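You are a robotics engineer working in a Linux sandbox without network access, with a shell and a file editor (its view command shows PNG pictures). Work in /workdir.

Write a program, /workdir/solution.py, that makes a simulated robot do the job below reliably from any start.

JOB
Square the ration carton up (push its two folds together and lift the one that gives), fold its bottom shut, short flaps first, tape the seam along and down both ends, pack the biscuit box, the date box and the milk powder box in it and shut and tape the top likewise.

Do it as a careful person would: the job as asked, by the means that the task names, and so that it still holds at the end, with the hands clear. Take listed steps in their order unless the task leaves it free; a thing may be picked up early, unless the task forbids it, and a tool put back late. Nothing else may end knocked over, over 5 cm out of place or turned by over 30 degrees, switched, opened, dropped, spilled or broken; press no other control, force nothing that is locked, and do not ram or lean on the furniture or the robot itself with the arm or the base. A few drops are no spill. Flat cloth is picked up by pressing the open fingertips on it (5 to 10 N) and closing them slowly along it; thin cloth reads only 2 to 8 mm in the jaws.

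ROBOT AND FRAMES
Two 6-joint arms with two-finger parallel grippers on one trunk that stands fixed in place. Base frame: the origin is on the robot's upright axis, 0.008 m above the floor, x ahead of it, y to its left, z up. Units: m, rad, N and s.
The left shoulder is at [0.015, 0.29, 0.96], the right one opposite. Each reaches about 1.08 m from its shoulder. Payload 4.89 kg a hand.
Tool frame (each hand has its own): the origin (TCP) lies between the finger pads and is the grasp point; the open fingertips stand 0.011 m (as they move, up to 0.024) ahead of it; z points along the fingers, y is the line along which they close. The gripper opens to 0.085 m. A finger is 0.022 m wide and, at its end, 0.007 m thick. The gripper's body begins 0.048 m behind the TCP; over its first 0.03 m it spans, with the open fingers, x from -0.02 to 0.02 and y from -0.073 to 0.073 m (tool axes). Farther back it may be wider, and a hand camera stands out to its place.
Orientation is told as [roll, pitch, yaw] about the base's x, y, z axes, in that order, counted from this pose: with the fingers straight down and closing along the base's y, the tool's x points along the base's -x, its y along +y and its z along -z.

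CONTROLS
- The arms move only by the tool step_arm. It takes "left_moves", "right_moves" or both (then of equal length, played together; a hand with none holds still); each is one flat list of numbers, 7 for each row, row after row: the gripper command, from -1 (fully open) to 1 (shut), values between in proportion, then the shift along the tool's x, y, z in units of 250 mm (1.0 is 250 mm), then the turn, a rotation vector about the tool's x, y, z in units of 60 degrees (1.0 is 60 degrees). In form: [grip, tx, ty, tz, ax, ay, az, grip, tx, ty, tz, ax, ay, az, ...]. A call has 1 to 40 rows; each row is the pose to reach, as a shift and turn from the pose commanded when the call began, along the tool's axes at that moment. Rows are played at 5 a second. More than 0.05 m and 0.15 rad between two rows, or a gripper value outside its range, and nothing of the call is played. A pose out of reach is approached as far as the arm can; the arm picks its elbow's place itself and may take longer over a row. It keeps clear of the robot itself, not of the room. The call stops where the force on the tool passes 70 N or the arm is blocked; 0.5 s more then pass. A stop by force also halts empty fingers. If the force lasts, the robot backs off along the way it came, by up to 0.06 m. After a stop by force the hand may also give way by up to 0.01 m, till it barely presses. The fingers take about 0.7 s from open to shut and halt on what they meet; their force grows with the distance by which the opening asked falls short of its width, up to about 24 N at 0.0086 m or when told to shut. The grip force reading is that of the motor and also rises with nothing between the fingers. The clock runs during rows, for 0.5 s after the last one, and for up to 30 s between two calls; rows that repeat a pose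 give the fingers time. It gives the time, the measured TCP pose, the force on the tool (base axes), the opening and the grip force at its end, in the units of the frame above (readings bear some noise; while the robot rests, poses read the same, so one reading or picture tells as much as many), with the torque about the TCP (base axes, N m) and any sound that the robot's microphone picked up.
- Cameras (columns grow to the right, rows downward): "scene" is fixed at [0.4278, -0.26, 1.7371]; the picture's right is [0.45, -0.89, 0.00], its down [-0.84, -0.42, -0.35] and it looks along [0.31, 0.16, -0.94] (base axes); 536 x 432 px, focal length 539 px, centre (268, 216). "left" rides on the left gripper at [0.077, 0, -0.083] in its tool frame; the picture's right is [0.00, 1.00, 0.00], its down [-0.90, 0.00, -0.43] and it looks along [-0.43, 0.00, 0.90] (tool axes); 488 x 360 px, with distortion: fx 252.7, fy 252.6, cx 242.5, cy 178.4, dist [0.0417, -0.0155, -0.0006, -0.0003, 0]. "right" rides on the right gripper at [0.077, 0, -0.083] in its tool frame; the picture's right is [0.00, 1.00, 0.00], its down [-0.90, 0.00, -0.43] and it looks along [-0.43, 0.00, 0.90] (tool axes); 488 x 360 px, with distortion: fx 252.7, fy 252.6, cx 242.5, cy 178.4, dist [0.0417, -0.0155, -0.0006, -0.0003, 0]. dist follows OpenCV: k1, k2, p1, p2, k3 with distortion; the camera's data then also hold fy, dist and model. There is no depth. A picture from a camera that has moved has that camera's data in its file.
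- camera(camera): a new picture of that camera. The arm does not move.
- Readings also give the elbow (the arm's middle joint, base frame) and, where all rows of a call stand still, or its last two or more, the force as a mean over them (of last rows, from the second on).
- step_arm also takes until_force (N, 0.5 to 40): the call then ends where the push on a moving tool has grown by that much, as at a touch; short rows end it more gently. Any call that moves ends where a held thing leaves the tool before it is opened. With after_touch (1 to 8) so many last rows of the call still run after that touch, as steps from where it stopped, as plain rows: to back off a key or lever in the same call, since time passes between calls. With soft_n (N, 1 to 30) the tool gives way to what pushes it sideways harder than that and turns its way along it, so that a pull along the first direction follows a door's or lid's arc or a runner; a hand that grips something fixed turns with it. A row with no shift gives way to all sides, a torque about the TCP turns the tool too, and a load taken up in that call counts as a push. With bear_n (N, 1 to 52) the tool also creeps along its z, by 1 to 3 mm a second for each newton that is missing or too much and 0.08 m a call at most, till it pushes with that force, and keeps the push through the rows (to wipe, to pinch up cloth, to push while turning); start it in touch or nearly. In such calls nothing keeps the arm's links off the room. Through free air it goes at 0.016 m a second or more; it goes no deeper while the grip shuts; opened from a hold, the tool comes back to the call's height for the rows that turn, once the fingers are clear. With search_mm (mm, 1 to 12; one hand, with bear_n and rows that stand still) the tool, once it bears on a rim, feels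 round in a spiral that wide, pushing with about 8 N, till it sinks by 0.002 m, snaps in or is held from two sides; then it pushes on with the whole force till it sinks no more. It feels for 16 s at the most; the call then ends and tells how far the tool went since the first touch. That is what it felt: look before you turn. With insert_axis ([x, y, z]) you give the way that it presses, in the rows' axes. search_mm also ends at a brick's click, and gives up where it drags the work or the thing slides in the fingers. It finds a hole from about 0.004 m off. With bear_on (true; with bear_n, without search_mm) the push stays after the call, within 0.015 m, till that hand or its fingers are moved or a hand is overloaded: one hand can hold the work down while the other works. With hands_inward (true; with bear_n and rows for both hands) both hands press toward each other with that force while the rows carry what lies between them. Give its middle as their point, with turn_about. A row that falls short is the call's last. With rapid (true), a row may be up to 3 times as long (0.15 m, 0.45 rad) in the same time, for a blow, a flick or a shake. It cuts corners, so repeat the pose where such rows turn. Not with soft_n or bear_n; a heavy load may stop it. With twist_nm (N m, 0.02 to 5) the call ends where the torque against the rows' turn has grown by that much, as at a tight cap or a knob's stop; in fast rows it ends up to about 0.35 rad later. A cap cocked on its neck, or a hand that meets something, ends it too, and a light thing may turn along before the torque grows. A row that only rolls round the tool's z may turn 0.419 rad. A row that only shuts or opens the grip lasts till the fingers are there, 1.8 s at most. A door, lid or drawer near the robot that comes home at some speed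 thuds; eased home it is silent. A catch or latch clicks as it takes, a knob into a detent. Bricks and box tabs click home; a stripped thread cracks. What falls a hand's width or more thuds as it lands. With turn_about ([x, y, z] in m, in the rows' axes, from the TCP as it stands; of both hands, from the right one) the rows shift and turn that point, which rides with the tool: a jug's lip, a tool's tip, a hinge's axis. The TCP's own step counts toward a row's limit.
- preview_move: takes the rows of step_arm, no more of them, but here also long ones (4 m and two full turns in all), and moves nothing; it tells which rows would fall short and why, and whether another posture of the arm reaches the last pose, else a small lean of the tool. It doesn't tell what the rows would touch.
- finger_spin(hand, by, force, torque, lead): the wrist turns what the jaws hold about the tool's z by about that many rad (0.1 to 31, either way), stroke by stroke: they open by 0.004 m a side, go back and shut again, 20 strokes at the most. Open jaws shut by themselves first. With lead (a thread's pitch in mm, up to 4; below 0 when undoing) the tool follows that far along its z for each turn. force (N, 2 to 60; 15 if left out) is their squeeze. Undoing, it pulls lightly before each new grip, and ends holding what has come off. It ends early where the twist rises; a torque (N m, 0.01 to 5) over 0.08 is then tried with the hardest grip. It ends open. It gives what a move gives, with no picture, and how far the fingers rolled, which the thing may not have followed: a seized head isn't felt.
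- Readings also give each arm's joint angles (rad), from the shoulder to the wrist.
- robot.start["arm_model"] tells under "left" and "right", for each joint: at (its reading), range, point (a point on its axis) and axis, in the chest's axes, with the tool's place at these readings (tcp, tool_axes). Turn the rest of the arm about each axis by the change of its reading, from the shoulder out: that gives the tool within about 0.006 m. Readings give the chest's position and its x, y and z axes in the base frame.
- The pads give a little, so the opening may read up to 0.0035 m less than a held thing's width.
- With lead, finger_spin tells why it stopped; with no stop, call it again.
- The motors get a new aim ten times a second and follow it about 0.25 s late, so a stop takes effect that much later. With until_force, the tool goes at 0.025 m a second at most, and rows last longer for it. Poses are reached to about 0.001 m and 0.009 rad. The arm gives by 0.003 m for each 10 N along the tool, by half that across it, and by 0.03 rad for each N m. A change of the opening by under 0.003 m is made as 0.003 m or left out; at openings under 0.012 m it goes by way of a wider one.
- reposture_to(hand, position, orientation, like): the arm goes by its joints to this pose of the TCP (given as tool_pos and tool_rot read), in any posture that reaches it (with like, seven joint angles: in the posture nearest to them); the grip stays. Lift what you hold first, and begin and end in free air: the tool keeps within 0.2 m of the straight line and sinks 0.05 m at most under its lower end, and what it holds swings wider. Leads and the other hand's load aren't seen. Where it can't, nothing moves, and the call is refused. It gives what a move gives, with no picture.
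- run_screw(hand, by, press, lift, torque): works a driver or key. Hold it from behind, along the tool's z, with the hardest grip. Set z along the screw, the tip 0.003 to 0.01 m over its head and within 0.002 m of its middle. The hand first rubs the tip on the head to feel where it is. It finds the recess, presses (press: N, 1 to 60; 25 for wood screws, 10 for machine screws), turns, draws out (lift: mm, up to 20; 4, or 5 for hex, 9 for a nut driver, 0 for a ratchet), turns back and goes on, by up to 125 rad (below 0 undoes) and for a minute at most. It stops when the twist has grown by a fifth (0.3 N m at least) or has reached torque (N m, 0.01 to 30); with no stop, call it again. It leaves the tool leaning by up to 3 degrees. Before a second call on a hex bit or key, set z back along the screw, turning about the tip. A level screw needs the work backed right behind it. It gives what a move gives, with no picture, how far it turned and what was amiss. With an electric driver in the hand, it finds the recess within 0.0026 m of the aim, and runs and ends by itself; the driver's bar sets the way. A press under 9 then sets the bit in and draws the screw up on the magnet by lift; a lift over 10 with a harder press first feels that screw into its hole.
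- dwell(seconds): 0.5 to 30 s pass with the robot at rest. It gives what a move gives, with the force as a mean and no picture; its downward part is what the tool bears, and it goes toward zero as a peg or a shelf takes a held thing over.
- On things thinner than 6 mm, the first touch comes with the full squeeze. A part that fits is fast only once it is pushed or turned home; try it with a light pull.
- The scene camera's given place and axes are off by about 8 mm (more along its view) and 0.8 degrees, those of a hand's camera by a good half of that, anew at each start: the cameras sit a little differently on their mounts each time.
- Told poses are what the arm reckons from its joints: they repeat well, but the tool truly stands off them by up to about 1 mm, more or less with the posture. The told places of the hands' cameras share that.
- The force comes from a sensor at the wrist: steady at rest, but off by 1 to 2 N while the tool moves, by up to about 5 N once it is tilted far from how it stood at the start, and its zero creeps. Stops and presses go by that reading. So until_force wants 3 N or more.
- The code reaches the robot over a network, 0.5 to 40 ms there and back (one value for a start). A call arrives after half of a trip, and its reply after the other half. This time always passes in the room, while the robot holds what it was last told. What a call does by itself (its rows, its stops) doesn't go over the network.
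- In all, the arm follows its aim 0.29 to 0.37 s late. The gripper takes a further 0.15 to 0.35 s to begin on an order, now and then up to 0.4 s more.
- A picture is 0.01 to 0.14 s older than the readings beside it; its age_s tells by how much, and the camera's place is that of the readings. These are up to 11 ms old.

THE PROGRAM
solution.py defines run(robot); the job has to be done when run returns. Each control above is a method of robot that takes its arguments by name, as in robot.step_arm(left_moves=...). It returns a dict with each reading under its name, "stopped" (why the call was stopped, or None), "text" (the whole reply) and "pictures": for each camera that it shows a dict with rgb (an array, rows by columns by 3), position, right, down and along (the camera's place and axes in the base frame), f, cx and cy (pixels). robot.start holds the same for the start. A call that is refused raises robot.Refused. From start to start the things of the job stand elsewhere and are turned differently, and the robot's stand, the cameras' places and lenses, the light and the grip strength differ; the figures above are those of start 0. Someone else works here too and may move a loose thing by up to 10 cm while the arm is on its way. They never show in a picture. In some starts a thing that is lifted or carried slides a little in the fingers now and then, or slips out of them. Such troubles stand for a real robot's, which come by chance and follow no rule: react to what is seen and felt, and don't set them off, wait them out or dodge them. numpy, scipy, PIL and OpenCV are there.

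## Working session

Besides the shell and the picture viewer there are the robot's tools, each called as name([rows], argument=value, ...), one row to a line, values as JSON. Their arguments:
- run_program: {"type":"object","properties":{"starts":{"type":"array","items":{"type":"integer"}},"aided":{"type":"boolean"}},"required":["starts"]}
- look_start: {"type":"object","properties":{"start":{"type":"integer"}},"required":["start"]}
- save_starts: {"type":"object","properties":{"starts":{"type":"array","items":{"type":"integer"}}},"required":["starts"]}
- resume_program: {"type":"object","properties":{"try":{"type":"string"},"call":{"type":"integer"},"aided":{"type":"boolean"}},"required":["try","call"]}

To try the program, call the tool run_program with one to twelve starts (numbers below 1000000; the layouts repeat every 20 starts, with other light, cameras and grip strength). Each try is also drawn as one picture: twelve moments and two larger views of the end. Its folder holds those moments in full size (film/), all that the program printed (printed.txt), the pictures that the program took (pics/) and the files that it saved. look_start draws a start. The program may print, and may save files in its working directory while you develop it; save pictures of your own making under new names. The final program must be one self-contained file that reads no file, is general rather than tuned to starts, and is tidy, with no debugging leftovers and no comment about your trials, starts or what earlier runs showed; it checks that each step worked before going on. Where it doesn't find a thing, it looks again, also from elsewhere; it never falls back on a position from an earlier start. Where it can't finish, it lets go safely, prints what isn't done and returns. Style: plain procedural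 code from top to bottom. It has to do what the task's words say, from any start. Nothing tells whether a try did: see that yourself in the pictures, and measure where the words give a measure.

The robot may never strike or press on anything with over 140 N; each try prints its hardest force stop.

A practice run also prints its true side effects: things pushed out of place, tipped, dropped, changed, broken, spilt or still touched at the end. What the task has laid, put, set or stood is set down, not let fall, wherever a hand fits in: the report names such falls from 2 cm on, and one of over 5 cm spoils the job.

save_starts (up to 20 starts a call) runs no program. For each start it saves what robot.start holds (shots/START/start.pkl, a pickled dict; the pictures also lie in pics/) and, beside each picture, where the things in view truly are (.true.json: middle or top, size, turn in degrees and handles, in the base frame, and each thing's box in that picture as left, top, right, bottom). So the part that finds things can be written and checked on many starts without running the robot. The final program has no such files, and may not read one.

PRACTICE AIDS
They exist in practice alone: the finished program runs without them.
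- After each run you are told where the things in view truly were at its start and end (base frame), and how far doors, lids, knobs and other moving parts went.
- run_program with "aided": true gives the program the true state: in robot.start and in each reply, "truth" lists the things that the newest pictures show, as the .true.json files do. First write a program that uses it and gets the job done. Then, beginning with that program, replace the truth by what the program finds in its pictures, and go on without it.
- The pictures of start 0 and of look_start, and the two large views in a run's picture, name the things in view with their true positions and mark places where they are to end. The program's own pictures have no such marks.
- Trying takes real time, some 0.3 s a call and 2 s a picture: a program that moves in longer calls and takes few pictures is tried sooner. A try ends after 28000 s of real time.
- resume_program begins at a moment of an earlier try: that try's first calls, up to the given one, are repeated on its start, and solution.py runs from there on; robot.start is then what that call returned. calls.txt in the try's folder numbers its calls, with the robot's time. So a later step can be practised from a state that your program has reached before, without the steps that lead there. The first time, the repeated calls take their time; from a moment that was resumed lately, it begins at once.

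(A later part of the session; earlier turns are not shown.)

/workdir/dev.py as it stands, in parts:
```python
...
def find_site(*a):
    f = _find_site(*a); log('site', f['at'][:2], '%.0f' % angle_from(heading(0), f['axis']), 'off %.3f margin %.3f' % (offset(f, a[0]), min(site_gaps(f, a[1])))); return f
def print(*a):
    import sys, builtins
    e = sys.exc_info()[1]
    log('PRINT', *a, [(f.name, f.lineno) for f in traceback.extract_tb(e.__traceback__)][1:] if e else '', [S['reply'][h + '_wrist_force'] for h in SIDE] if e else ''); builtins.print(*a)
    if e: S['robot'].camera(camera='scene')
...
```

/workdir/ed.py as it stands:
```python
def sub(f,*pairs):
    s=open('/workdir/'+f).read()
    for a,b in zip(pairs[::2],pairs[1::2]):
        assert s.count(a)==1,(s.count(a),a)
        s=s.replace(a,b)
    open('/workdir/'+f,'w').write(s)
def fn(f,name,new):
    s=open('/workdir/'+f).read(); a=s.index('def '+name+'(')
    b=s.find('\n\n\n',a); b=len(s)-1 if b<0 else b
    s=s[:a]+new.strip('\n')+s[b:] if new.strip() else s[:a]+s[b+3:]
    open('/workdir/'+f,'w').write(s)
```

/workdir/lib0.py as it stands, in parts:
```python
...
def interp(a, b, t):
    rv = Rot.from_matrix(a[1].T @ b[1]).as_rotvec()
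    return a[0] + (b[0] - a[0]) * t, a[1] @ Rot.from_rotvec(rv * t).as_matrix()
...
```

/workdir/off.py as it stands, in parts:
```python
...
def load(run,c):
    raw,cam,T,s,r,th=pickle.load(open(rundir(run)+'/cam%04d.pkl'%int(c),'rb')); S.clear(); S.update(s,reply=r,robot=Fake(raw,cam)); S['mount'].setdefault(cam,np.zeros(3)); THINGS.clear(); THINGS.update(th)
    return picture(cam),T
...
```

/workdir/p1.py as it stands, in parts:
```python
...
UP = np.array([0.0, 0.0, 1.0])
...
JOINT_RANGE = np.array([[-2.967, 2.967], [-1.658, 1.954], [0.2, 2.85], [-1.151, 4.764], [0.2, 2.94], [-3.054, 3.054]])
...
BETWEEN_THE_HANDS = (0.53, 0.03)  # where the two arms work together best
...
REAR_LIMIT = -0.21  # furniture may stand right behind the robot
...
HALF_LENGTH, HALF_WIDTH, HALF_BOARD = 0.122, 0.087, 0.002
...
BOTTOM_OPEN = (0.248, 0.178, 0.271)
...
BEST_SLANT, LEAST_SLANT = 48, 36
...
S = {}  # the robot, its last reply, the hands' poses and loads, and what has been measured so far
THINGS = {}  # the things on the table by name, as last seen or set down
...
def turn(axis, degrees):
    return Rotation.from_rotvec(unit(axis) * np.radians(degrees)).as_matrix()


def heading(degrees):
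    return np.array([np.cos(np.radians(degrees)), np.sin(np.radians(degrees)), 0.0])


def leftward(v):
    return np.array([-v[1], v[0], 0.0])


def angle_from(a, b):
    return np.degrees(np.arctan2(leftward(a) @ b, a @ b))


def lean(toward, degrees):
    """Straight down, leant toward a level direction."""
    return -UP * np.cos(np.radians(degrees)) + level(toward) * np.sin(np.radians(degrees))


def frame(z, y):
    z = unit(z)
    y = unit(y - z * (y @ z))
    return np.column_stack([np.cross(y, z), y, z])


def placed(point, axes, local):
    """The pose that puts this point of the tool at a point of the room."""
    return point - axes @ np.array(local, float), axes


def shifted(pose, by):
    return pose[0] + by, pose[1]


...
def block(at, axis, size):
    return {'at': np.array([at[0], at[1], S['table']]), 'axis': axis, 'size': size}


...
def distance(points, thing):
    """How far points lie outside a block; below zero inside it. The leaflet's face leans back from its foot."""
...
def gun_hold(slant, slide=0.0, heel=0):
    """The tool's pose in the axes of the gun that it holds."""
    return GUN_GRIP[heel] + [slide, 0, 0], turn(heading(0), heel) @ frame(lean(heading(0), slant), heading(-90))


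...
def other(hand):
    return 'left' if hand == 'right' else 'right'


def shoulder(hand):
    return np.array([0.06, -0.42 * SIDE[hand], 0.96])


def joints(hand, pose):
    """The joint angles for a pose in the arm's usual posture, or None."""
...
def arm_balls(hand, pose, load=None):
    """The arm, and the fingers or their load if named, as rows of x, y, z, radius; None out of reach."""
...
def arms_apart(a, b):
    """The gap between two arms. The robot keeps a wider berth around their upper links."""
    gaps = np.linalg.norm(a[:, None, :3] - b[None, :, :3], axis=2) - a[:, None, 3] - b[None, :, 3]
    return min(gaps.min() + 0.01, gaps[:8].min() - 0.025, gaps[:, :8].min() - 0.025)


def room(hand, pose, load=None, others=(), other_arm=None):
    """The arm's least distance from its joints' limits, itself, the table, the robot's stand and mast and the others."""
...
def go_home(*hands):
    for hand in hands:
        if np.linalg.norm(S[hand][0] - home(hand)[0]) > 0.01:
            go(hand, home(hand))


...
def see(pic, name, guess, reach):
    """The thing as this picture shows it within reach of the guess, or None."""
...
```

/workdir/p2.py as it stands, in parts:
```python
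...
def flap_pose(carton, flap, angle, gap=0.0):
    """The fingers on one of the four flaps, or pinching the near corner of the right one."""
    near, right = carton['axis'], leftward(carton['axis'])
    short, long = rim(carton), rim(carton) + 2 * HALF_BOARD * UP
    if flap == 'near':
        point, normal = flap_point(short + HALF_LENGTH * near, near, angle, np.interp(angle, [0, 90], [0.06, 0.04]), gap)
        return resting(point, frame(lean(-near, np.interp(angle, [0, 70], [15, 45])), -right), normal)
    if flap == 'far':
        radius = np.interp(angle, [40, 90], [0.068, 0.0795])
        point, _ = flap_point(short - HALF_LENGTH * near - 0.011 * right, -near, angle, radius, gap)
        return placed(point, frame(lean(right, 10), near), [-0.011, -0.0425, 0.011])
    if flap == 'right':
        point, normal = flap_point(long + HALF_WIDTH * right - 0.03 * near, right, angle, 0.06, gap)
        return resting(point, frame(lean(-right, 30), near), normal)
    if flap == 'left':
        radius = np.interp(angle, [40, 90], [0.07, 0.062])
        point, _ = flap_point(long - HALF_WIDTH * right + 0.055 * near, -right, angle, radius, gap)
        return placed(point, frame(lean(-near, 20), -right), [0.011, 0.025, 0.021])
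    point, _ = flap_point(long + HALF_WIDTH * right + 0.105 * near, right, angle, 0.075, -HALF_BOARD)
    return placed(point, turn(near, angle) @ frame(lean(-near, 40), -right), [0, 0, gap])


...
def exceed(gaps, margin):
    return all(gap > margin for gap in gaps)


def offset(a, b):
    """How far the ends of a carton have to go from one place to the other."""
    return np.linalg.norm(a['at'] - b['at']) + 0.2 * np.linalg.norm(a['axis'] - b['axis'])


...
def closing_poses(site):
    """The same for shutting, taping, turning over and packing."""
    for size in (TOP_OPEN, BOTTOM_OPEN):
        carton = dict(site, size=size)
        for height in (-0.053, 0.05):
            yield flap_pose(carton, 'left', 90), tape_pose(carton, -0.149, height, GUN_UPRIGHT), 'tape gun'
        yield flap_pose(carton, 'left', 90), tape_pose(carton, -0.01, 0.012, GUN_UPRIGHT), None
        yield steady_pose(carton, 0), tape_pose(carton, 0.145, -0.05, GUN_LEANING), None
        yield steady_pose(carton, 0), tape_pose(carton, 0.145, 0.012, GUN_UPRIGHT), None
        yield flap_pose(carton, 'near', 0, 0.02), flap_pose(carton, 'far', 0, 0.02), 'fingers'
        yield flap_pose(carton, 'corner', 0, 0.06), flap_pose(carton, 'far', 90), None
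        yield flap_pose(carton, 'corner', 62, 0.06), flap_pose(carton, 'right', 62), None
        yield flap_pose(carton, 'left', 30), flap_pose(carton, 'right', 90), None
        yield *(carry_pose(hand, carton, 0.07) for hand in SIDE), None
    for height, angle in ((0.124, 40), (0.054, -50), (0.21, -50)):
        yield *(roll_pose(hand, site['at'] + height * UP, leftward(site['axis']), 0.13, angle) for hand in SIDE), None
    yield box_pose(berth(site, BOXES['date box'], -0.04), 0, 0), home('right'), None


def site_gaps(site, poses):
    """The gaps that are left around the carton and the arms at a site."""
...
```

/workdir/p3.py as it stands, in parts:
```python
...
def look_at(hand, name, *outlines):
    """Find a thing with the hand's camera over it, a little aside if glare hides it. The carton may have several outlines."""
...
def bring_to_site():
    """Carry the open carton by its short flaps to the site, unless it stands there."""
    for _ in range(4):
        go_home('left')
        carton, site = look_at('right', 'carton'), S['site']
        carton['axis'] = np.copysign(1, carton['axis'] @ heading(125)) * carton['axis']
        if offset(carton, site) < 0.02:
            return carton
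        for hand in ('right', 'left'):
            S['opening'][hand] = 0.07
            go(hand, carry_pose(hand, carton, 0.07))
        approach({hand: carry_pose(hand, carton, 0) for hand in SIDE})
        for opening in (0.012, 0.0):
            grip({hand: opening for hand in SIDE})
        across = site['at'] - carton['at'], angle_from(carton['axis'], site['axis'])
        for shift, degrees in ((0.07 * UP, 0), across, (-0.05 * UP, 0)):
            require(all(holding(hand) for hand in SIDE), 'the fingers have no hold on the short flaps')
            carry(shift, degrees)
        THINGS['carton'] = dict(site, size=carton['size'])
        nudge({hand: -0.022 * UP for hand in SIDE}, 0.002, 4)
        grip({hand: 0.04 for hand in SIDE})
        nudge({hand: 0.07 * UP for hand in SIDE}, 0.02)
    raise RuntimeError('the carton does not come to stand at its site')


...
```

```bash
cd /workdir && cat > t44.py <<'EOF'
from off import *
def parts(hand, pose, other_pose=None):
    arm = arm_balls(hand, pose); points, q = arm[:, :3], joints(hand, pose)
    g = dict(table=points[:, 2] - S['table'], rear=points[:, 0] - REAR_LIMIT, stand=np.maximum(points[:, 0] - 0.18, points[:, 2] - 0.82), mast=np.hypot(points[:, 0] + 0.13, points[:, 1]) - 0.08, leaflet=distance(points, THINGS['leaflet']))
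    g = {k: (v - arm[:, 3]).min() for k, v in g.items()}
    g.update(pillar=np.linalg.norm(np.maximum(points[16] - shoulder(hand), [-1, -1, 0])) - 0.157, self=arms_apart(arm[:8], arm[21:31]) - 0.017, joint=0.3 * min(*(q - JOINT_RANGE[:, 0]), *(JOINT_RANGE[:, 1] - q)))
    if other_pose: g['other'] = arms_apart(arm, arm_balls(other(hand), other_pose))
    return ' '.join('%s %.3f' % kv for kv in sorted(g.items(), key=lambda kv: kv[1])[:4]), q, points[16], points[20]
if __name__ == '__main__':
  for run, n in (('84.93', 588), ('84.113', 633)):
    pic, _ = load(run, n); c = see(pic, 'carton', THINGS['carton'], 0.15); c['axis'] = np.copysign(1, c['axis'] @ heading(125)) * c['axis']
    left = -leftward(c['axis']); beyond = shifted(flap_pose(c, 'left', 0, 0.02), 0.04 * UP)
    for name, p, o in (('corner62', flap_pose(c, 'corner', 62), flap_pose(c, 'right', 62)), ('corner62+.06', flap_pose(c, 'corner', 62, 0.06), flap_pose(c, 'right', 62)), ('corner46', flap_pose(c, 'corner', 46, 0.065), flap_pose(c, 'right', 90)), ('corner30', flap_pose(c, 'corner', 30, 0.07), flap_pose(c, 'right', 90)), ('corner0', flap_pose(c, 'corner', 0, 0.06), flap_pose(c, 'far', 90)), ('beyond+', shifted(beyond, 0.08 * c['axis'] - 0.08 * left), flap_pose(c, 'right', 90))):
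        print(run, name, p[0], *parts('left', p, o))
EOF
python3 t44.py; grep -E "^ *(607|608|612) " runs/084_start93/calls.txt | cut -c1-300; grep -h "REACH" runs/0{56,64,66,70,78,79,83,84}*/log.txt | grep -o "(row.*" | sed 's/row [0-9]*//; s/short.*//' | sort | uniq -c; grep -c REACH runs/0{70,78,79,83,84}*/log.txt | grep -v ":0"
```

```text
84.93 corner62 [0.344 0.03  0.886] pillar 0.035 joint 0.055 stand 0.057 self 0.075 [0.118 0.591 2.666 3.779 0.428 0.235] [0.25  0.397 0.923] [0.235 0.264 0.923]
84.93 corner62+.06 [0.339 0.085 0.908] pillar -0.010 joint 0.018 stand 0.075 self 0.091 [-0.095  0.177  2.79   2.993  0.368 -0.301] [0.202 0.434 0.992] [0.215 0.3   0.992]
84.93 corner46 [0.326 0.074 0.938] pillar -0.003 joint 0.024 stand 0.085 self 0.092 [ 0.052 -0.064  2.77   3.094  0.612 -0.092] [0.198 0.413 1.029] [0.191 0.279 1.029]
84.93 corner30 [0.308 0.055 0.962] pillar 0.025 joint 0.045 stand 0.085 rear 0.087 [ 0.301 -0.216  2.698  3.1    0.95   0.045] [0.202 0.376 1.065] [0.163 0.248 1.065]
84.93 corner0 [0.273 0.    0.972] stand 0.085 rear 0.087 pillar 0.111 joint 0.112 [ 0.891 -0.076  2.478  3.086  1.722  0.183] [0.206 0.24  1.094] [0.101 0.155 1.094]
84.93 beyond+ [0.338 0.066 0.985] rear 0.067 stand 0.085 other 0.137 table 0.159 [ 0.591 -0.204  2.305  2.45   1.549 -0.059] [0.269 0.28  1.178] [0.194 0.168 1.178]
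84.113 corner62 [0.352 0.032 0.877] pillar 0.039 stand 0.051 joint 0.059 self 0.079 [0.105 0.623 2.652 3.771 0.421 0.206] [0.255 0.399 0.917] [0.241 0.266 0.917]
84.113 corner62+.06 [0.346 0.088 0.899] pillar -0.005 joint 0.022 stand 0.065 self 0.095 [-0.104  0.229  2.776  3.009  0.368 -0.326] [0.209 0.436 0.985] [0.223 0.302 0.985]
84.113 corner46 [0.333 0.077 0.929] pillar -0.001 joint 0.025 stand 0.085 self 0.091 [ 0.038 -0.008  2.767  3.128  0.607 -0.115] [0.203 0.415 1.021] [0.198 0.281 1.021]
84.113 corner30 [0.315 0.058 0.953] pillar 0.023 joint 0.044 stand 0.085 rear 0.108 [ 0.28  -0.17   2.704  3.138  0.938  0.023] [0.206 0.378 1.057] [0.169 0.249 1.057]
84.113 corner0 [0.281 0.003 0.963] stand 0.085 rear 0.096 pillar 0.106 joint 0.108 [ 0.866 -0.051  2.491  3.127  1.706  0.163] [0.21  0.244 1.085] [0.108 0.157 1.085]
84.113 beyond+ [0.346 0.068 0.975] rear 0.075 stand 0.085 other 0.137 joint 0.160 [ 0.572 -0.183  2.317  2.481  1.543 -0.077] [0.274 0.282 1.169] [0.201 0.17  1.169]
607 1515.3 s step_arm
608 1516.8 s step_arm
612 1520.5 s step_arm
      2 (: joint 6 at its end (1 is at the shoulder); 
     15 (: the arm would meet the robot's body; 
runs/083_start108/log.txt:2
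runs/084_start113/log.txt:2
runs/084_start93/log.txt:2
```

```bash
cd /workdir && cat > t45.py <<'EOF'
from t44 import *
seen = {}
for d in sorted(glob.glob('runs/083*') + glob.glob('runs/084*') + glob.glob('runs/078_start66')):
    k = int(d[14:]) % 20 + 100 * (d[14:] == '66')
    st = pickle.load(open(d + '/state08.pkl', 'rb')); seen[k] = st
for k, st in sorted(seen.items()):
    S.clear(); S.update(st[2]); THINGS.clear(); THINGS.update(st[3])
    site = find_site(block(BETWEEN_THE_HANDS, heading(160), BOTTOM_OPEN), closing_poses) if len(sys.argv) > 1 else S['site']
    def inner(site):
        g = [(min(room('left', l), room('right', r, None, (), arm_balls('left', l))), i) for i, (l, r, load) in enumerate(closing_poses(site))]
        return min(g)
    G0 = list(site_gaps(site, closing_poses))
    P = [block(site['at'] + r * heading(a), turn(UP, t) @ site['axis'], site['size']) for a in range(0, 360, 45) for r, t in ((0.01, 3), (0.01, -3), (0.02, 0), (0, 5.7), (0, -5.7))]
    w = min((inner(p), j) for j, p in enumerate(P)); l, r, _ = list(closing_poses(P[w[1]]))[w[0][1]]
    print(k, site['at'][:2], '%.0f' % angle_from(heading(0), site['axis']), 'margin %.3f #%d' % (min(G0), (np.argmin(G0) - 3) // 2), 'inner %.3f #%d' % inner(site), 'worst %.3f #%d' % w[0], parts('left', l, r)[0][:14], '/', parts('right', r)[0][:14], 'all %.3f' % min(min(site_gaps(p, closing_poses)) for p in P))
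EOF
python3 t45.py
```

```text
0 [0.53 0.01] 160 margin 0.026 #21 inner 0.026 #21 worst -0.001 #7 pillar -0.001  / stand 0.085 ta all -0.001
1 [0.53 0.01] 160 margin 0.026 #21 inner 0.026 #21 worst -0.001 #7 pillar -0.001  / stand 0.085 ta all -0.001
2 [0.55 0.03] 160 margin 0.026 #21 inner 0.026 #21 worst 0.004 #7 pillar 0.004 j / stand 0.085 ta all 0.004
3 [0.53 0.03] 150 margin 0.025 #-1 inner 0.026 #21 worst 0.001 #13 other 0.001 st / mast 0.077 rea all 0.001
4 [0.49 0.  ] 144 margin 0.023 #13 inner 0.023 #13 worst -0.013 #13 other -0.013 s / mast 0.063 rea all -0.013
5 [ 0.51 -0.02] 162 margin 0.020 #21 inner 0.021 #7 worst -0.000 #20 stand 0.085 ta / pillar -0.000  all -0.002
6 [0.55 0.01] 170 margin 0.024 #7 inner 0.024 #7 worst 0.004 #7 self 0.004 pil / stand 0.085 ta all 0.004
7 [0.53 0.01] 160 margin 0.026 #21 inner 0.026 #21 worst -0.001 #7 pillar -0.001  / stand 0.085 ta all -0.001
8 [0.53 0.01] 160 margin 0.026 #21 inner 0.026 #21 worst -0.001 #7 pillar -0.001  / stand 0.085 ta all -0.001
9 [0.57 0.03] 160 margin 0.026 #21 inner 0.026 #21 worst 0.026 #21 table 0.026 st / table 0.026 st all 0.011
10 [0.57 0.03] 160 margin 0.026 #21 inner 0.026 #21 worst 0.026 #21 table 0.026 st / table 0.026 st all 0.021Traceback (most recent call last):
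  File "/workdir/t45.py", line 15, in <module>
    print(k, site['at'][:2], '%.0f' % angle_from(heading(0), site['axis']), 'margin %.3f #%d' % (min(G0), (np.argmin(G0) - 3) // 2), 'inner %.3f #%d' % inner(site), 'worst %.3f #%d' % w[0], parts('left', l, r)[0][:14], '/', parts('right', r)[0][:14], 'all %.3f' % min(min(site_gaps(p, closing_poses)) for p in P))
                                                                                                                                                                                              ~~~~~^^^^^^^^^^^^^^
  File "/workdir/t44.py", line 3, in parts
    arm = arm_balls(hand, pose); points, q = arm[:, :3], joints(hand, pose)
                                             ~~~^^^^^^^
TypeError: 'NoneType' object is not subscriptable
```

```bash
cd /workdir && cat > e.py <<'EOF'
from ed import *
sub('p2.py', '''    return placed(point, turn(near, angle) @ frame(lean(-near, 40), -right), [0, 0, gap])
''', '''    position, axes = placed(point, turn(near, angle) @ frame(lean(-near, 40), -right), [0, 0, gap])
    return position, turn(axes[:, 1], EASE * gap * min(angle, 40)) @ axes
''')
EOF
python3 e.py; cat > t46.py <<'EOF'
import off
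from t44 import *
pic, _ = load('84.93', 588); c = see(pic, 'carton', THINGS['carton'], 0.15); c['axis'] = np.copysign(1, c['axis'] @ heading(125)) * c['axis']
left = -leftward(c['axis']); flap = block(c['at'] + HALF_WIDTH * left, c['axis'], (0.248, 0.004, 0.193))
for e in (0, -4, 4, 6):
    off.EASE = e
    for a, g, o in ((62, 0, 62), (62, 0.03, 62), (62, 0.06, 62), (46, 0.065, 90), (30, 0.07, 90)):
        p = flap_pose(c, 'corner', a, g); b = arm_balls('left', p)
        print(e, a, g, 'lean %.0f' % np.degrees(np.arcsin(-p[1][:, 2] @ c['axis'])), parts('left', p, flap_pose(c, 'right', o))[0], 'other %.3f' % arms_apart(b, arm_balls('right', flap_pose(c, 'right', o))), 'flap %.3f' % (distance(b[:, :3], flap) - b[:, 3]).min())
EOF
python3 t46.py
```

```text
0 62 0 lean 40 pillar 0.035 joint 0.055 stand 0.057 self 0.075 other 0.104 flap 0.014
0 62 0.03 lean 40 pillar 0.007 joint 0.032 stand 0.064 self 0.079 other 0.131 flap 0.021
0 62 0.06 lean 40 pillar -0.010 joint 0.018 stand 0.075 self 0.091 other 0.160 flap 0.033
0 46 0.065 lean 40 pillar -0.003 joint 0.024 stand 0.085 self 0.092 other 0.156 flap 0.039
0 30 0.07 lean 40 pillar 0.025 joint 0.045 stand 0.085 rear 0.087 other 0.157 flap 0.061
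-4 62 0 lean 40 pillar 0.035 joint 0.055 stand 0.057 self 0.075 other 0.104 flap 0.014
-4 62 0.03 lean 45 pillar -0.002 joint 0.027 self 0.041 stand 0.059 other 0.133 flap 0.026
-4 62 0.06 lean 50 pillar -0.041 joint -0.003 self 0.005 stand 0.066 other 0.162 flap 0.040
-4 46 0.065 lean 50 pillar -0.038 joint -0.003 self 0.016 stand 0.085 other 0.159 flap 0.047
-4 30 0.07 lean 48 pillar -0.005 joint 0.022 self 0.062 stand 0.085 other 0.159 flap 0.065
4 62 0 lean 40 pillar 0.035 joint 0.055 stand 0.057 self 0.075 other 0.104 flap 0.014
4 62 0.03 lean 35 pillar 0.024 joint 0.045 stand 0.068 table 0.106 other 0.130 flap 0.017
4 62 0.06 lean 30 pillar 0.047 joint 0.062 stand 0.083 self 0.114 other 0.156 flap 0.025
4 46 0.065 lean 30 pillar 0.050 joint 0.065 stand 0.085 self 0.122 other 0.153 flap 0.030
4 30 0.07 lean 32 pillar 0.063 rear 0.067 joint 0.074 stand 0.085 other 0.153 flap 0.057
6 62 0 lean 40 pillar 0.035 joint 0.055 stand 0.057 self 0.075 other 0.104 flap 0.014
6 62 0.03 lean 33 pillar 0.036 joint 0.053 stand 0.070 table 0.107 other 0.129 flap 0.014
6 62 0.06 lean 26 pillar 0.076 joint 0.084 stand 0.085 table 0.119 other 0.154 flap 0.021
6 46 0.065 lean 24 pillar 0.079 stand 0.085 joint 0.087 self 0.129 other 0.150 flap 0.025
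6 30 0.07 lean 27 rear 0.065 pillar 0.083 stand 0.085 joint 0.090 other 0.152 flap 0.055
```

```bash
cd /workdir && cat > e.py <<'EOF'
from ed import *
sub('p2.py', '''    position, axes = placed(point, turn(near, angle) @ frame(lean(-near, 40), -right), [0, 0, gap])
    return position, turn(axes[:, 1], EASE * gap * min(angle, 40)) @ axes
''', '''    slant = np.interp(gap, [0, 0.06], [40, 30]) if angle else 40  # drawing back, the wrist has to keep off the shoulder
    return point - gap * turn(near, angle) @ lean(-near, 40), turn(near, angle) @ frame(lean(-near, slant), -right)
''', '''        yield flap_pose(carton, 'corner', 62, 0.06), flap_pose(carton, 'right', 62), None
''', '''        yield flap_pose(carton, 'corner', 62, 0.025), flap_pose(carton, 'right', 62), None
        yield flap_pose(carton, 'corner', 30, 0.07), flap_pose(carton, 'right', 90), None
''')
sub('p3.py', '''    """Carry the open carton by its short flaps to the site, unless it stands there."""
    for _ in range(4):
        go_home('left')
        carton, site = look_at('right', 'carton'), S['site']
        carton['axis'] = np.copysign(1, carton['axis'] @ heading(125)) * carton['axis']
        if offset(carton, site) < 0.02:
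''', '''    """Carry the open carton by its short flaps to the site, unless it stands so near that the arms have their room."""
    site, S['hold'] = S['site'], gun_hold(BEST_SLANT)
    needed = np.minimum(list(site_gaps(site, closing_poses)), 0.01)
    for slack in (0.007, 0.009, 0.012, np.inf):
        go_home('left')
        carton = look_at('right', 'carton')
        carton['axis'] = np.copysign(1, carton['axis'] @ heading(125)) * carton['axis']
        if offset(carton, site) < 0.02 and exceed(list(site_gaps(carton, closing_poses)) - needed, -slack):
''')
EOF
python3 e.py; cat fk.sh; cat fake.py; grep -E "PRINT|tape gun|DRAG|===" runs/084_start110/log.txt | sed -n '/step 9/,$p' | cut -c1-130 | uniq -f1 -c | head -70
```

```text
#!/bin/bash
cd /workdir; export OMP_NUM_THREADS=1; A=(); B=(); i=0
for a in "$@"; do if ((i++ % 2)); then B+=($a); else A+=($a); fi; done
python3 fake.py ${A[@]} > /tmp/a.txt 2>&1 & python3 fake.py ${B[@]} > /tmp/b.txt 2>&1; wait; cat /tmp/a.txt /tmp/b.txt | cut -c1-420
# kinematic dry run: python3 fake.py layout[:seed]... ; a run id like 42.13 uses its survey pictures
import pickle, sys, time, traceback, inspect
exec(open('p1.py').read()+open('p2.py').read()+open('p3.py').read())
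np.set_printoptions(precision=3,suppress=True,linewidth=200)
class Refused(Exception): pass
W={}
def where():
    return '/'.join('%s:%d'%(f.name,f.lineno) for f in traceback.extract_stack() if f.filename=='<string>' and f.name not in ('run','attempt','play','move','nudge','approach','go_home'))
def note(k,v,lim):
    if v<lim and v<W.get(k,(9,))[0]: W[k]=(round(float(v),3),where())
class Robot:
    Refused=Refused
    def __init__(s): s.P={h:home(h) for h in SIDE}; s.t=0; s.start=s.reply()
    def reply(s):
        r={'stopped':None,'text':'heard: rip, rip, snap','time_s':s.t}
        for h in SIDE:
            r.update({h+'_tool_pos':s.P[h][0],h+'_tool_rot':Rotation.from_matrix(s.P[h][1]@np.diag([-1,1,-1.])).as_euler('xyz'),h+'_wrist_force':np.zeros(3),h+'_grip_width':0.022,h+'_gripper_force':5})
        return r
    def dwell(s,seconds): s.t+=seconds; return s.reply()
    def step_arm(s,until_force=None,**m):
        m={k[:-6]:np.reshape(v,(-1,7)) for k,v in m.items()}; P0=dict(s.P); s.t+=0.5
        for i in range(len(next(iter(m.values())))):
            s.t+=0.2
            for h,r in m.items():
                p=P0[h][0]+P0[h][1]@r[i,1:4]*0.25,P0[h][1]@Rotation.from_rotvec(r[i,4:]*np.radians(60)).as_matrix()
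                if np.linalg.norm(p[0]-s.P[h][0])>0.05 or Rotation.from_matrix(p[1].T@s.P[h][1]).magnitude()>0.15 or abs(r[i,0])>1: raise Refused('row '+where())
                s.P[h]=p
            A={h:arm_balls(h,s.P[h],S['load'][h]) for h in SIDE}
            for h in m:
                q=joints(h,s.P[h]); note('reach '+h,-9 if q is None else np.minimum(q-JOINT_RANGE[:,0],JOINT_RANGE[:,1]-q).min(),0.02)
                if q is None: continue
                a=A[h]
                for n in THINGS:
                    if n in S['load'].values(): continue
                    b=a if n=='leaflet' else a[:24] if n=='carton' else a[[*range(26),30]]+[0,0,0.017*(n=='tape gun'),0]
                    note(n,(distance(b[:,:3],THINGS[n])-b[:,3]).min(),0.005) if not (n=='carton' and 'pack' in where()) else 0
                note('back '+h+where().split(':')[0],(a[:,0]-a[:,3]).min(),-0.185)
                note('stand',(np.maximum(a[:,0]-0.18,a[:,2]-0.82)-a[:,3]).min(),0.005)
            if all(a is not None for a in A.values()): note('arms',arms_apart(A['left'][:31],A['right'][:31]),0.003)
        return s.reply()
def see(pic,name,guess,reach):
    t=THINGS.get(name) or T0[name]
    if name=='carton' and t['size']!=guess['size']: return None
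    return dict(t,fit=0.8,heel=0,eye=np.zeros(3))
picture=see_hold=lambda c:None
see_table=lambda p:TB
see_in_carton=lambda p,n,c:THINGS[n]
def press(ways,force,reach=0): nudge({h:w*0.008 for h,w in ways.items()},0.004) if 'lay_tape' not in where() or reach else 0
push=lambda w:9
_rq=require
def require(c,t): _rq(c or 'lie flat' in t,t)
def plan(name,zones):
    im=np.full((330,420,3),255,np.uint8); px=lambda P:np.stack([(0.85-P[...,1])/0.004,(1.3-P[...,0])/0.004],-1).round().astype(np.int32)
    for f,col in [(S['table top'],(0,160,0))]+[(z,(255,0,0)) for z in zones]+[(t,(0,0,255)) for t in THINGS.values()]:
        cv2.polylines(im,[px(f['at']+(np.array([[-.5,-.5,0],[.5,-.5,0],[.5,.5,0],[-.5,.5,0]])*f['size'])@block_axes(f).T)],True,col,1)
    for h in SIDE: cv2.circle(im,tuple(map(int,px(shoulder(h)))),int(0.9/0.004),(150,150,150),1)
    cv2.imwrite('v/plan%s.png'%name,im)
_move=move
def move(g,step=0.04,until_force=None):
    _move(g,max(step,0.02),until_force); return until_force==6
def touch_down(h,d,force=4): nudge({h:-(0.08 if d==0.13 else 0.012)*UP}); return d!=0.036
_fs=find_site
def find_site(*a):
    f=_fs(*a); SITES.setdefault(a[1].__name__[0],'%s %.0f m%.3f'%(f['at'][:2].round(2),angle_from(heading(0),f['axis']),min(site_gaps(f,a[1])))); return f
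def see_walls(p,g): return g,WALLS.pop(0)
_pg=pick_gun
def pick_gun(g,grasp): 'gun' in SITES or pickle.dump(({k:v for k,v in S.items() if k!='robot'},THINGS),open('v/atgun%s.pkl'%arg,'wb')); SITES.setdefault('gun',[]).append('%s@%.2f'%(grasp,offset(g,S['gun place']))); _pg(g,grasp)
GO=[0]
_go=go
def go(h,goal):
    GO[0]+=1
    try: _go(h,goal)
    except RuntimeError:
        a=surroundings(h); builtins.print('   go',h,S[h][0],goal[0],joints(h,S[h]),joints(h,goal),room(h,S[h],*a),room(h,goal,*a),[leg(h,S[h],shifted(S[h],z*UP)) is not None for z in (0.05,0.1,0.2)]); raise
_pb=park_box
def park_box(*a): SITES['parks']=SITES.get('parks',0)+1; plan(arg,a[1]); _pb(*a)
import builtins
def print(*a):
    e=sys.exc_info()[1]
    if e: builtins.print('   !!',e,[(f.name,f.lineno) for f in traceback.extract_tb(e.__traceback__)][1:]); raise SystemExit
for arg in sys.argv[1:]:
    s,_,seed=arg.partition(':'); S.clear(); W.clear(); SITES={}; WALLS=[23,80,90]; t0=time.time()
    T0,TB=pickle.load(open(f'v/things{s}.pkl','rb'))
    if 'tape gun' not in T0:
        import json,glob
        g=[t for f in glob.glob(f'shots/{s}/pics/*.true.json') for t in (lambda j:j if isinstance(j,list) else j['things'])(json.load(open(f))) if 'gun' in t['name']]
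        T0['tape gun']=dict(at=np.array([*g[0]['centre'][:2],0.74]),axis=heading(g[0]['yaw']),size=GUN_SIZE) if g else dict(at=T0['carton']['at']+0.33*T0['carton']['axis'],axis=leftward(T0['carton']['axis']),size=GUN_SIZE)
    if seed:
        g=np.random.default_rng(int(seed)); sh=np.append(g.normal(0,0.008,2),0)
        for t in (*T0.values(),TB): t['at']=t['at']+sh+np.append(g.normal(0,0.005,2),0); t['axis']=turn(UP,g.normal(0,1))@t['axis']
    R=Robot()
    try: run(R)
    except SystemExit: pass
    builtins.print(arg,str(SITES).replace("'",'').replace('array',''),'t=%.0f cpu=%.0f'%(R.t,time.time()-t0),*['\n      %s %s'%kv for kv in W.items()],flush=True)
      1  327 === step 9 tape_seam t=860
      1  329 see tape gun [ 0.764 -0.576] heel0 40 h0.058 fit 0.84  tilt None
      1  331 see tape gun [ 0.763 -0.577] heel0 40 h0.058 fit 0.55  tilt None
      1  449 === step 10 put_gun_back t=1024
      1  456 see tape gun [ 0.767 -0.572] heel0 41 h0.058 fit 0.78  tilt None
      1  464 === step 11 tip_carton t=1080
      1  487 === step 12 tip_carton t=1155
      1  509 === step 13 bring_to_site t=1233
      1  526 === step 14 pack t=1276
      1  551 === step 15 pack t=1338
      1  573 === step 16 pack t=1386
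      1  596 PRINT Trying again, since the milk powder box slipped out of the fingers [('pack', 1654), ('pick_box', 1155), ('nudge', 322),
      1  630 === step 17 shut_flaps t=1508
      1  669 === step 18 tape_seam t=1587
      1  671 see tape gun [ 0.767 -0.572] heel0 41 h0.058 fit 0.82  tilt None
      1  673 see tape gun [ 0.767 -0.573] heel0 41 h0.058 fit 0.54  tilt None
      1  682 PRINT Trying again, since the tape gun has shifted in the fingers [('tape_seam', 1606), ('lay_tape', 1811), ('lay_tape', 1587
      1  693 see tape gun [ 0.769 -0.572] heel0 39 h0.058 fit 0.84  tilt None
      1  695 see tape gun [ 0.77  -0.572] heel0 40 h0.058 fit 0.54  tilt None
      1  700 PRINT Trying again, since the tape gun slipped out of the fingers [('tape_seam', 1598), ('fetch_gun', 1301), ('pick_gun', 176
      1  705 see tape gun [ 0.772 -0.582] heel0 41 h0.058 fit 0.83  tilt None
      1  707 see tape gun [ 0.771 -0.582] heel0 42 h0.058 fit 0.55  tilt None
      1  820 === step 19 put_gun_back t=1837
      1  821 PRINT Trying again, since the tape gun slipped out of the fingers [('put_gun_back', 1312), ('set_gun_down', 1291), ('go', 413
      1  828 see tape gun None  tilt None
      1  831 see tape gun [ 0.94  -0.371] heel180 89 h0.065 fit 0.78  tilt None
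     11  833 see tape gun None  tilt None
      1  848 PRINT Trying again, since the tape gun is nowhere to be seen [('put_gun_back', 1313), ('look_at', 962), ('search', 942), ('re
     12  853 see tape gun None  tilt None
      1  870 PRINT Trying again, since the tape gun is nowhere to be seen [('put_gun_back', 1313), ('look_at', 962), ('search', 942), ('re
     12  875 see tape gun None  tilt None
      1  892 PRINT Trying again, since the tape gun is nowhere to be seen [('put_gun_back', 1313), ('look_at', 962), ('search', 942), ('re
      1  896 see tape gun [ 0.895 -0.388] heel180 85 h0.065 fit 0.50  tilt None
      9  898 see tape gun None  tilt None
      1  912 see tape gun [ 0.891 -0.388] heel180 84 h0.065 fit 0.51  tilt None
      2  914 see tape gun None  tilt None
      1  917 see tape gun [ 0.883 -0.39 ] heel180 85 h0.065 fit 0.70  tilt None
      1  919 see tape gun None  tilt None
      1  921 see tape gun [ 0.883 -0.392] heel180 85 h0.065 fit 0.49  tilt None
      8  923 see tape gun None  tilt None
      1  935 see tape gun [ 0.879 -0.401] heel180 82 h0.065 fit 0.46  tilt None
      2  937 see tape gun None  tilt None
      1  940 see tape gun [ 0.87  -0.392] heel180 83 h0.065 fit 0.79  tilt None
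      1  954 see tape gun [ 0.73  -0.609] heel90 46 h0.130 fit 0.77  tilt None
      1  956 see tape gun [ 0.728 -0.609] heel90 46 h0.130 fit 0.72  tilt None
      1  958 see tape gun [ 0.729 -0.609] heel90 46 h0.130 fit 0.73  tilt None
      1  971 see tape gun [ 0.761 -0.591] heel0 11 h0.058 fit 0.83  tilt None
      1  973 see tape gun [ 0.761 -0.591] heel0 11 h0.058 fit 0.84  tilt None
      1  975 see tape gun [ 0.761 -0.591] heel0 12 h0.058 fit 0.56  tilt None
      1  986 see tape gun [ 0.766 -0.576] heel0 40 h0.058 fit 0.78  tilt None
      1  993 PRINT The carton is packed and taped.  
```

```bash
cd /workdir && ls && wc -l p1.py p2.py p3.py && cat mk.sh && cat fk.sh && cat t45.py
```

```text
__pycache__
chk.py
dev.py
dl.sh
e.py
e1.py
e10.py
e11.py
e12.py
e13.py
e14.py
e2.py
e3.py
e4.py
e5.py
e6.py
e7.py
e8.py
e9.py
ed.py
fake.py
fk.sh
keep.py
last.sh
lg.sh
lib0.py
log.txt
mc.py
mk.sh
mont.py
off.py
ortho.py
p1.bak
p1.bak2
p1.bak3
p1.bak4
p1.bak5
p1.bak6
p1.py
p2.bak
p2.bak2
p2.bak3
p2.bak4
p2.bak5
p2.bak6
p2.py
p3.bak
p3.bak2
p3.bak3
p3.bak4
p3.bak5
p3.bak6
p3.py
peek.py
pics
pp.py
probe.py
runs
shots
sl.sh
solution.py
st.py
st2.py
start0
t.py
t1.py
t10.py
t11.py
t12.py
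t13.py
t14.py
t15.py
t16.py
t17.py
t18.py
t19.py
t2.py
t20.py
t21.py
t22.py
t23.py
t24.py
t25.py
t26.py
t27.py
t28.py
t29.py
t3.py
t30.py
t31.py
t32.py
t33.py
t34.py
t35.py
t36.py
t37.py
t38.py
t39.py
t4.py
t40.py
t41.py
t42.py
t43.py
t44.py
t45.py
t46.py
t5.py
t6.py
t7.py
t8.py
t9.py
v
vc.py
vp.py
x_b.py
x_box.py
x_dg.py
x_drop.py
x_fine.py
x_gun.py
x_snap.py
x_spot.py
x_sq.py
x_survey.py
  694 p1.py
  238 p2.py
  781 p3.py
 1713 total
#!/bin/bash
# mk.sh LAST VERBOSE [run.start step [camcall]]   ; EXTRA=file appends a dev file
cd /workdir; cat p1.py p2.py p3.py dev.py $EXTRA > solution.py
R=None
if [ -n "$3" ]; then d=$(printf "runs/%03d_start%s" ${3%.*} ${3#*.}); f=$d/state$(printf %02d $4).pkl
if [ -n "$5" ]; then f=/tmp/st.pkl; python3 -c "import pickle;c=pickle.load(open('$d/cam%04d.pkl'%$5,'rb'));pickle.dump(($4,$5,c[3],c[5]),open('$f','wb'))"; fi
R="'$(base64 -w0 $f)'"; python3 -c "import pickle;print('$d resume at call',pickle.load(open('$f','rb'))[1])"; fi
echo "LAST, VERBOSE, KEEP, RESUME = $1, $2, True, $R" >> solution.py
python3 -m py_compile solution.py
#!/bin/bash
cd /workdir; export OMP_NUM_THREADS=1; A=(); B=(); i=0
for a in "$@"; do if ((i++ % 2)); then B+=($a); else A+=($a); fi; done
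python3 fake.py ${A[@]} > /tmp/a.txt 2>&1 & python3 fake.py ${B[@]} > /tmp/b.txt 2>&1; wait; cat /tmp/a.txt /tmp/b.txt | cut -c1-420
from t44 import *
seen = {}
for d in sorted(glob.glob('runs/083*') + glob.glob('runs/084*') + glob.glob('runs/078_start66')):
    k = int(d[14:]) % 20 + 100 * (d[14:] == '66')
    st = pickle.load(open(d + '/state08.pkl', 'rb')); seen[k] = st
for k, st in sorted(seen.items()):
    S.clear(); S.update(st[2]); THINGS.clear(); THINGS.update(st[3])
    site = find_site(block(BETWEEN_THE_HANDS, heading(160), BOTTOM_OPEN), closing_poses) if len(sys.argv) > 1 else S['site']
    def inner(site):
        g = [(min(room('left', l), room('right', r, None, (), arm_balls('left', l))), i) for i, (l, r, load) in enumerate(closing_poses(site))]
        return min(g)
    G0 = list(site_gaps(site, closing_poses))
    P = [block(site['at'] + r * heading(a), turn(UP, t) @ site['axis'], site['size']) for a in range(0, 360, 45) for r, t in ((0.01, 3), (0.01, -3), (0.02, 0), (0, 5.7), (0, -5.7))]
    w = min((inner(p), j) for j, p in enumerate(P)); l, r, _ = list(closing_poses(P[w[1]]))[w[0][1]]
    print(k, site['at'][:2], '%.0f' % angle_from(heading(0), site['axis']), 'margin %.3f #%d' % (min(G0), (np.argmin(G0) - 3) // 2), 'inner %.3f #%d' % inner(site), 'worst %.3f #%d' % w[0], parts('left', l, r)[0][:14], '/', parts('right', r)[0][:14], 'all %.3f' % min(min(site_gaps(p, closing_poses)) for p in P))
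```

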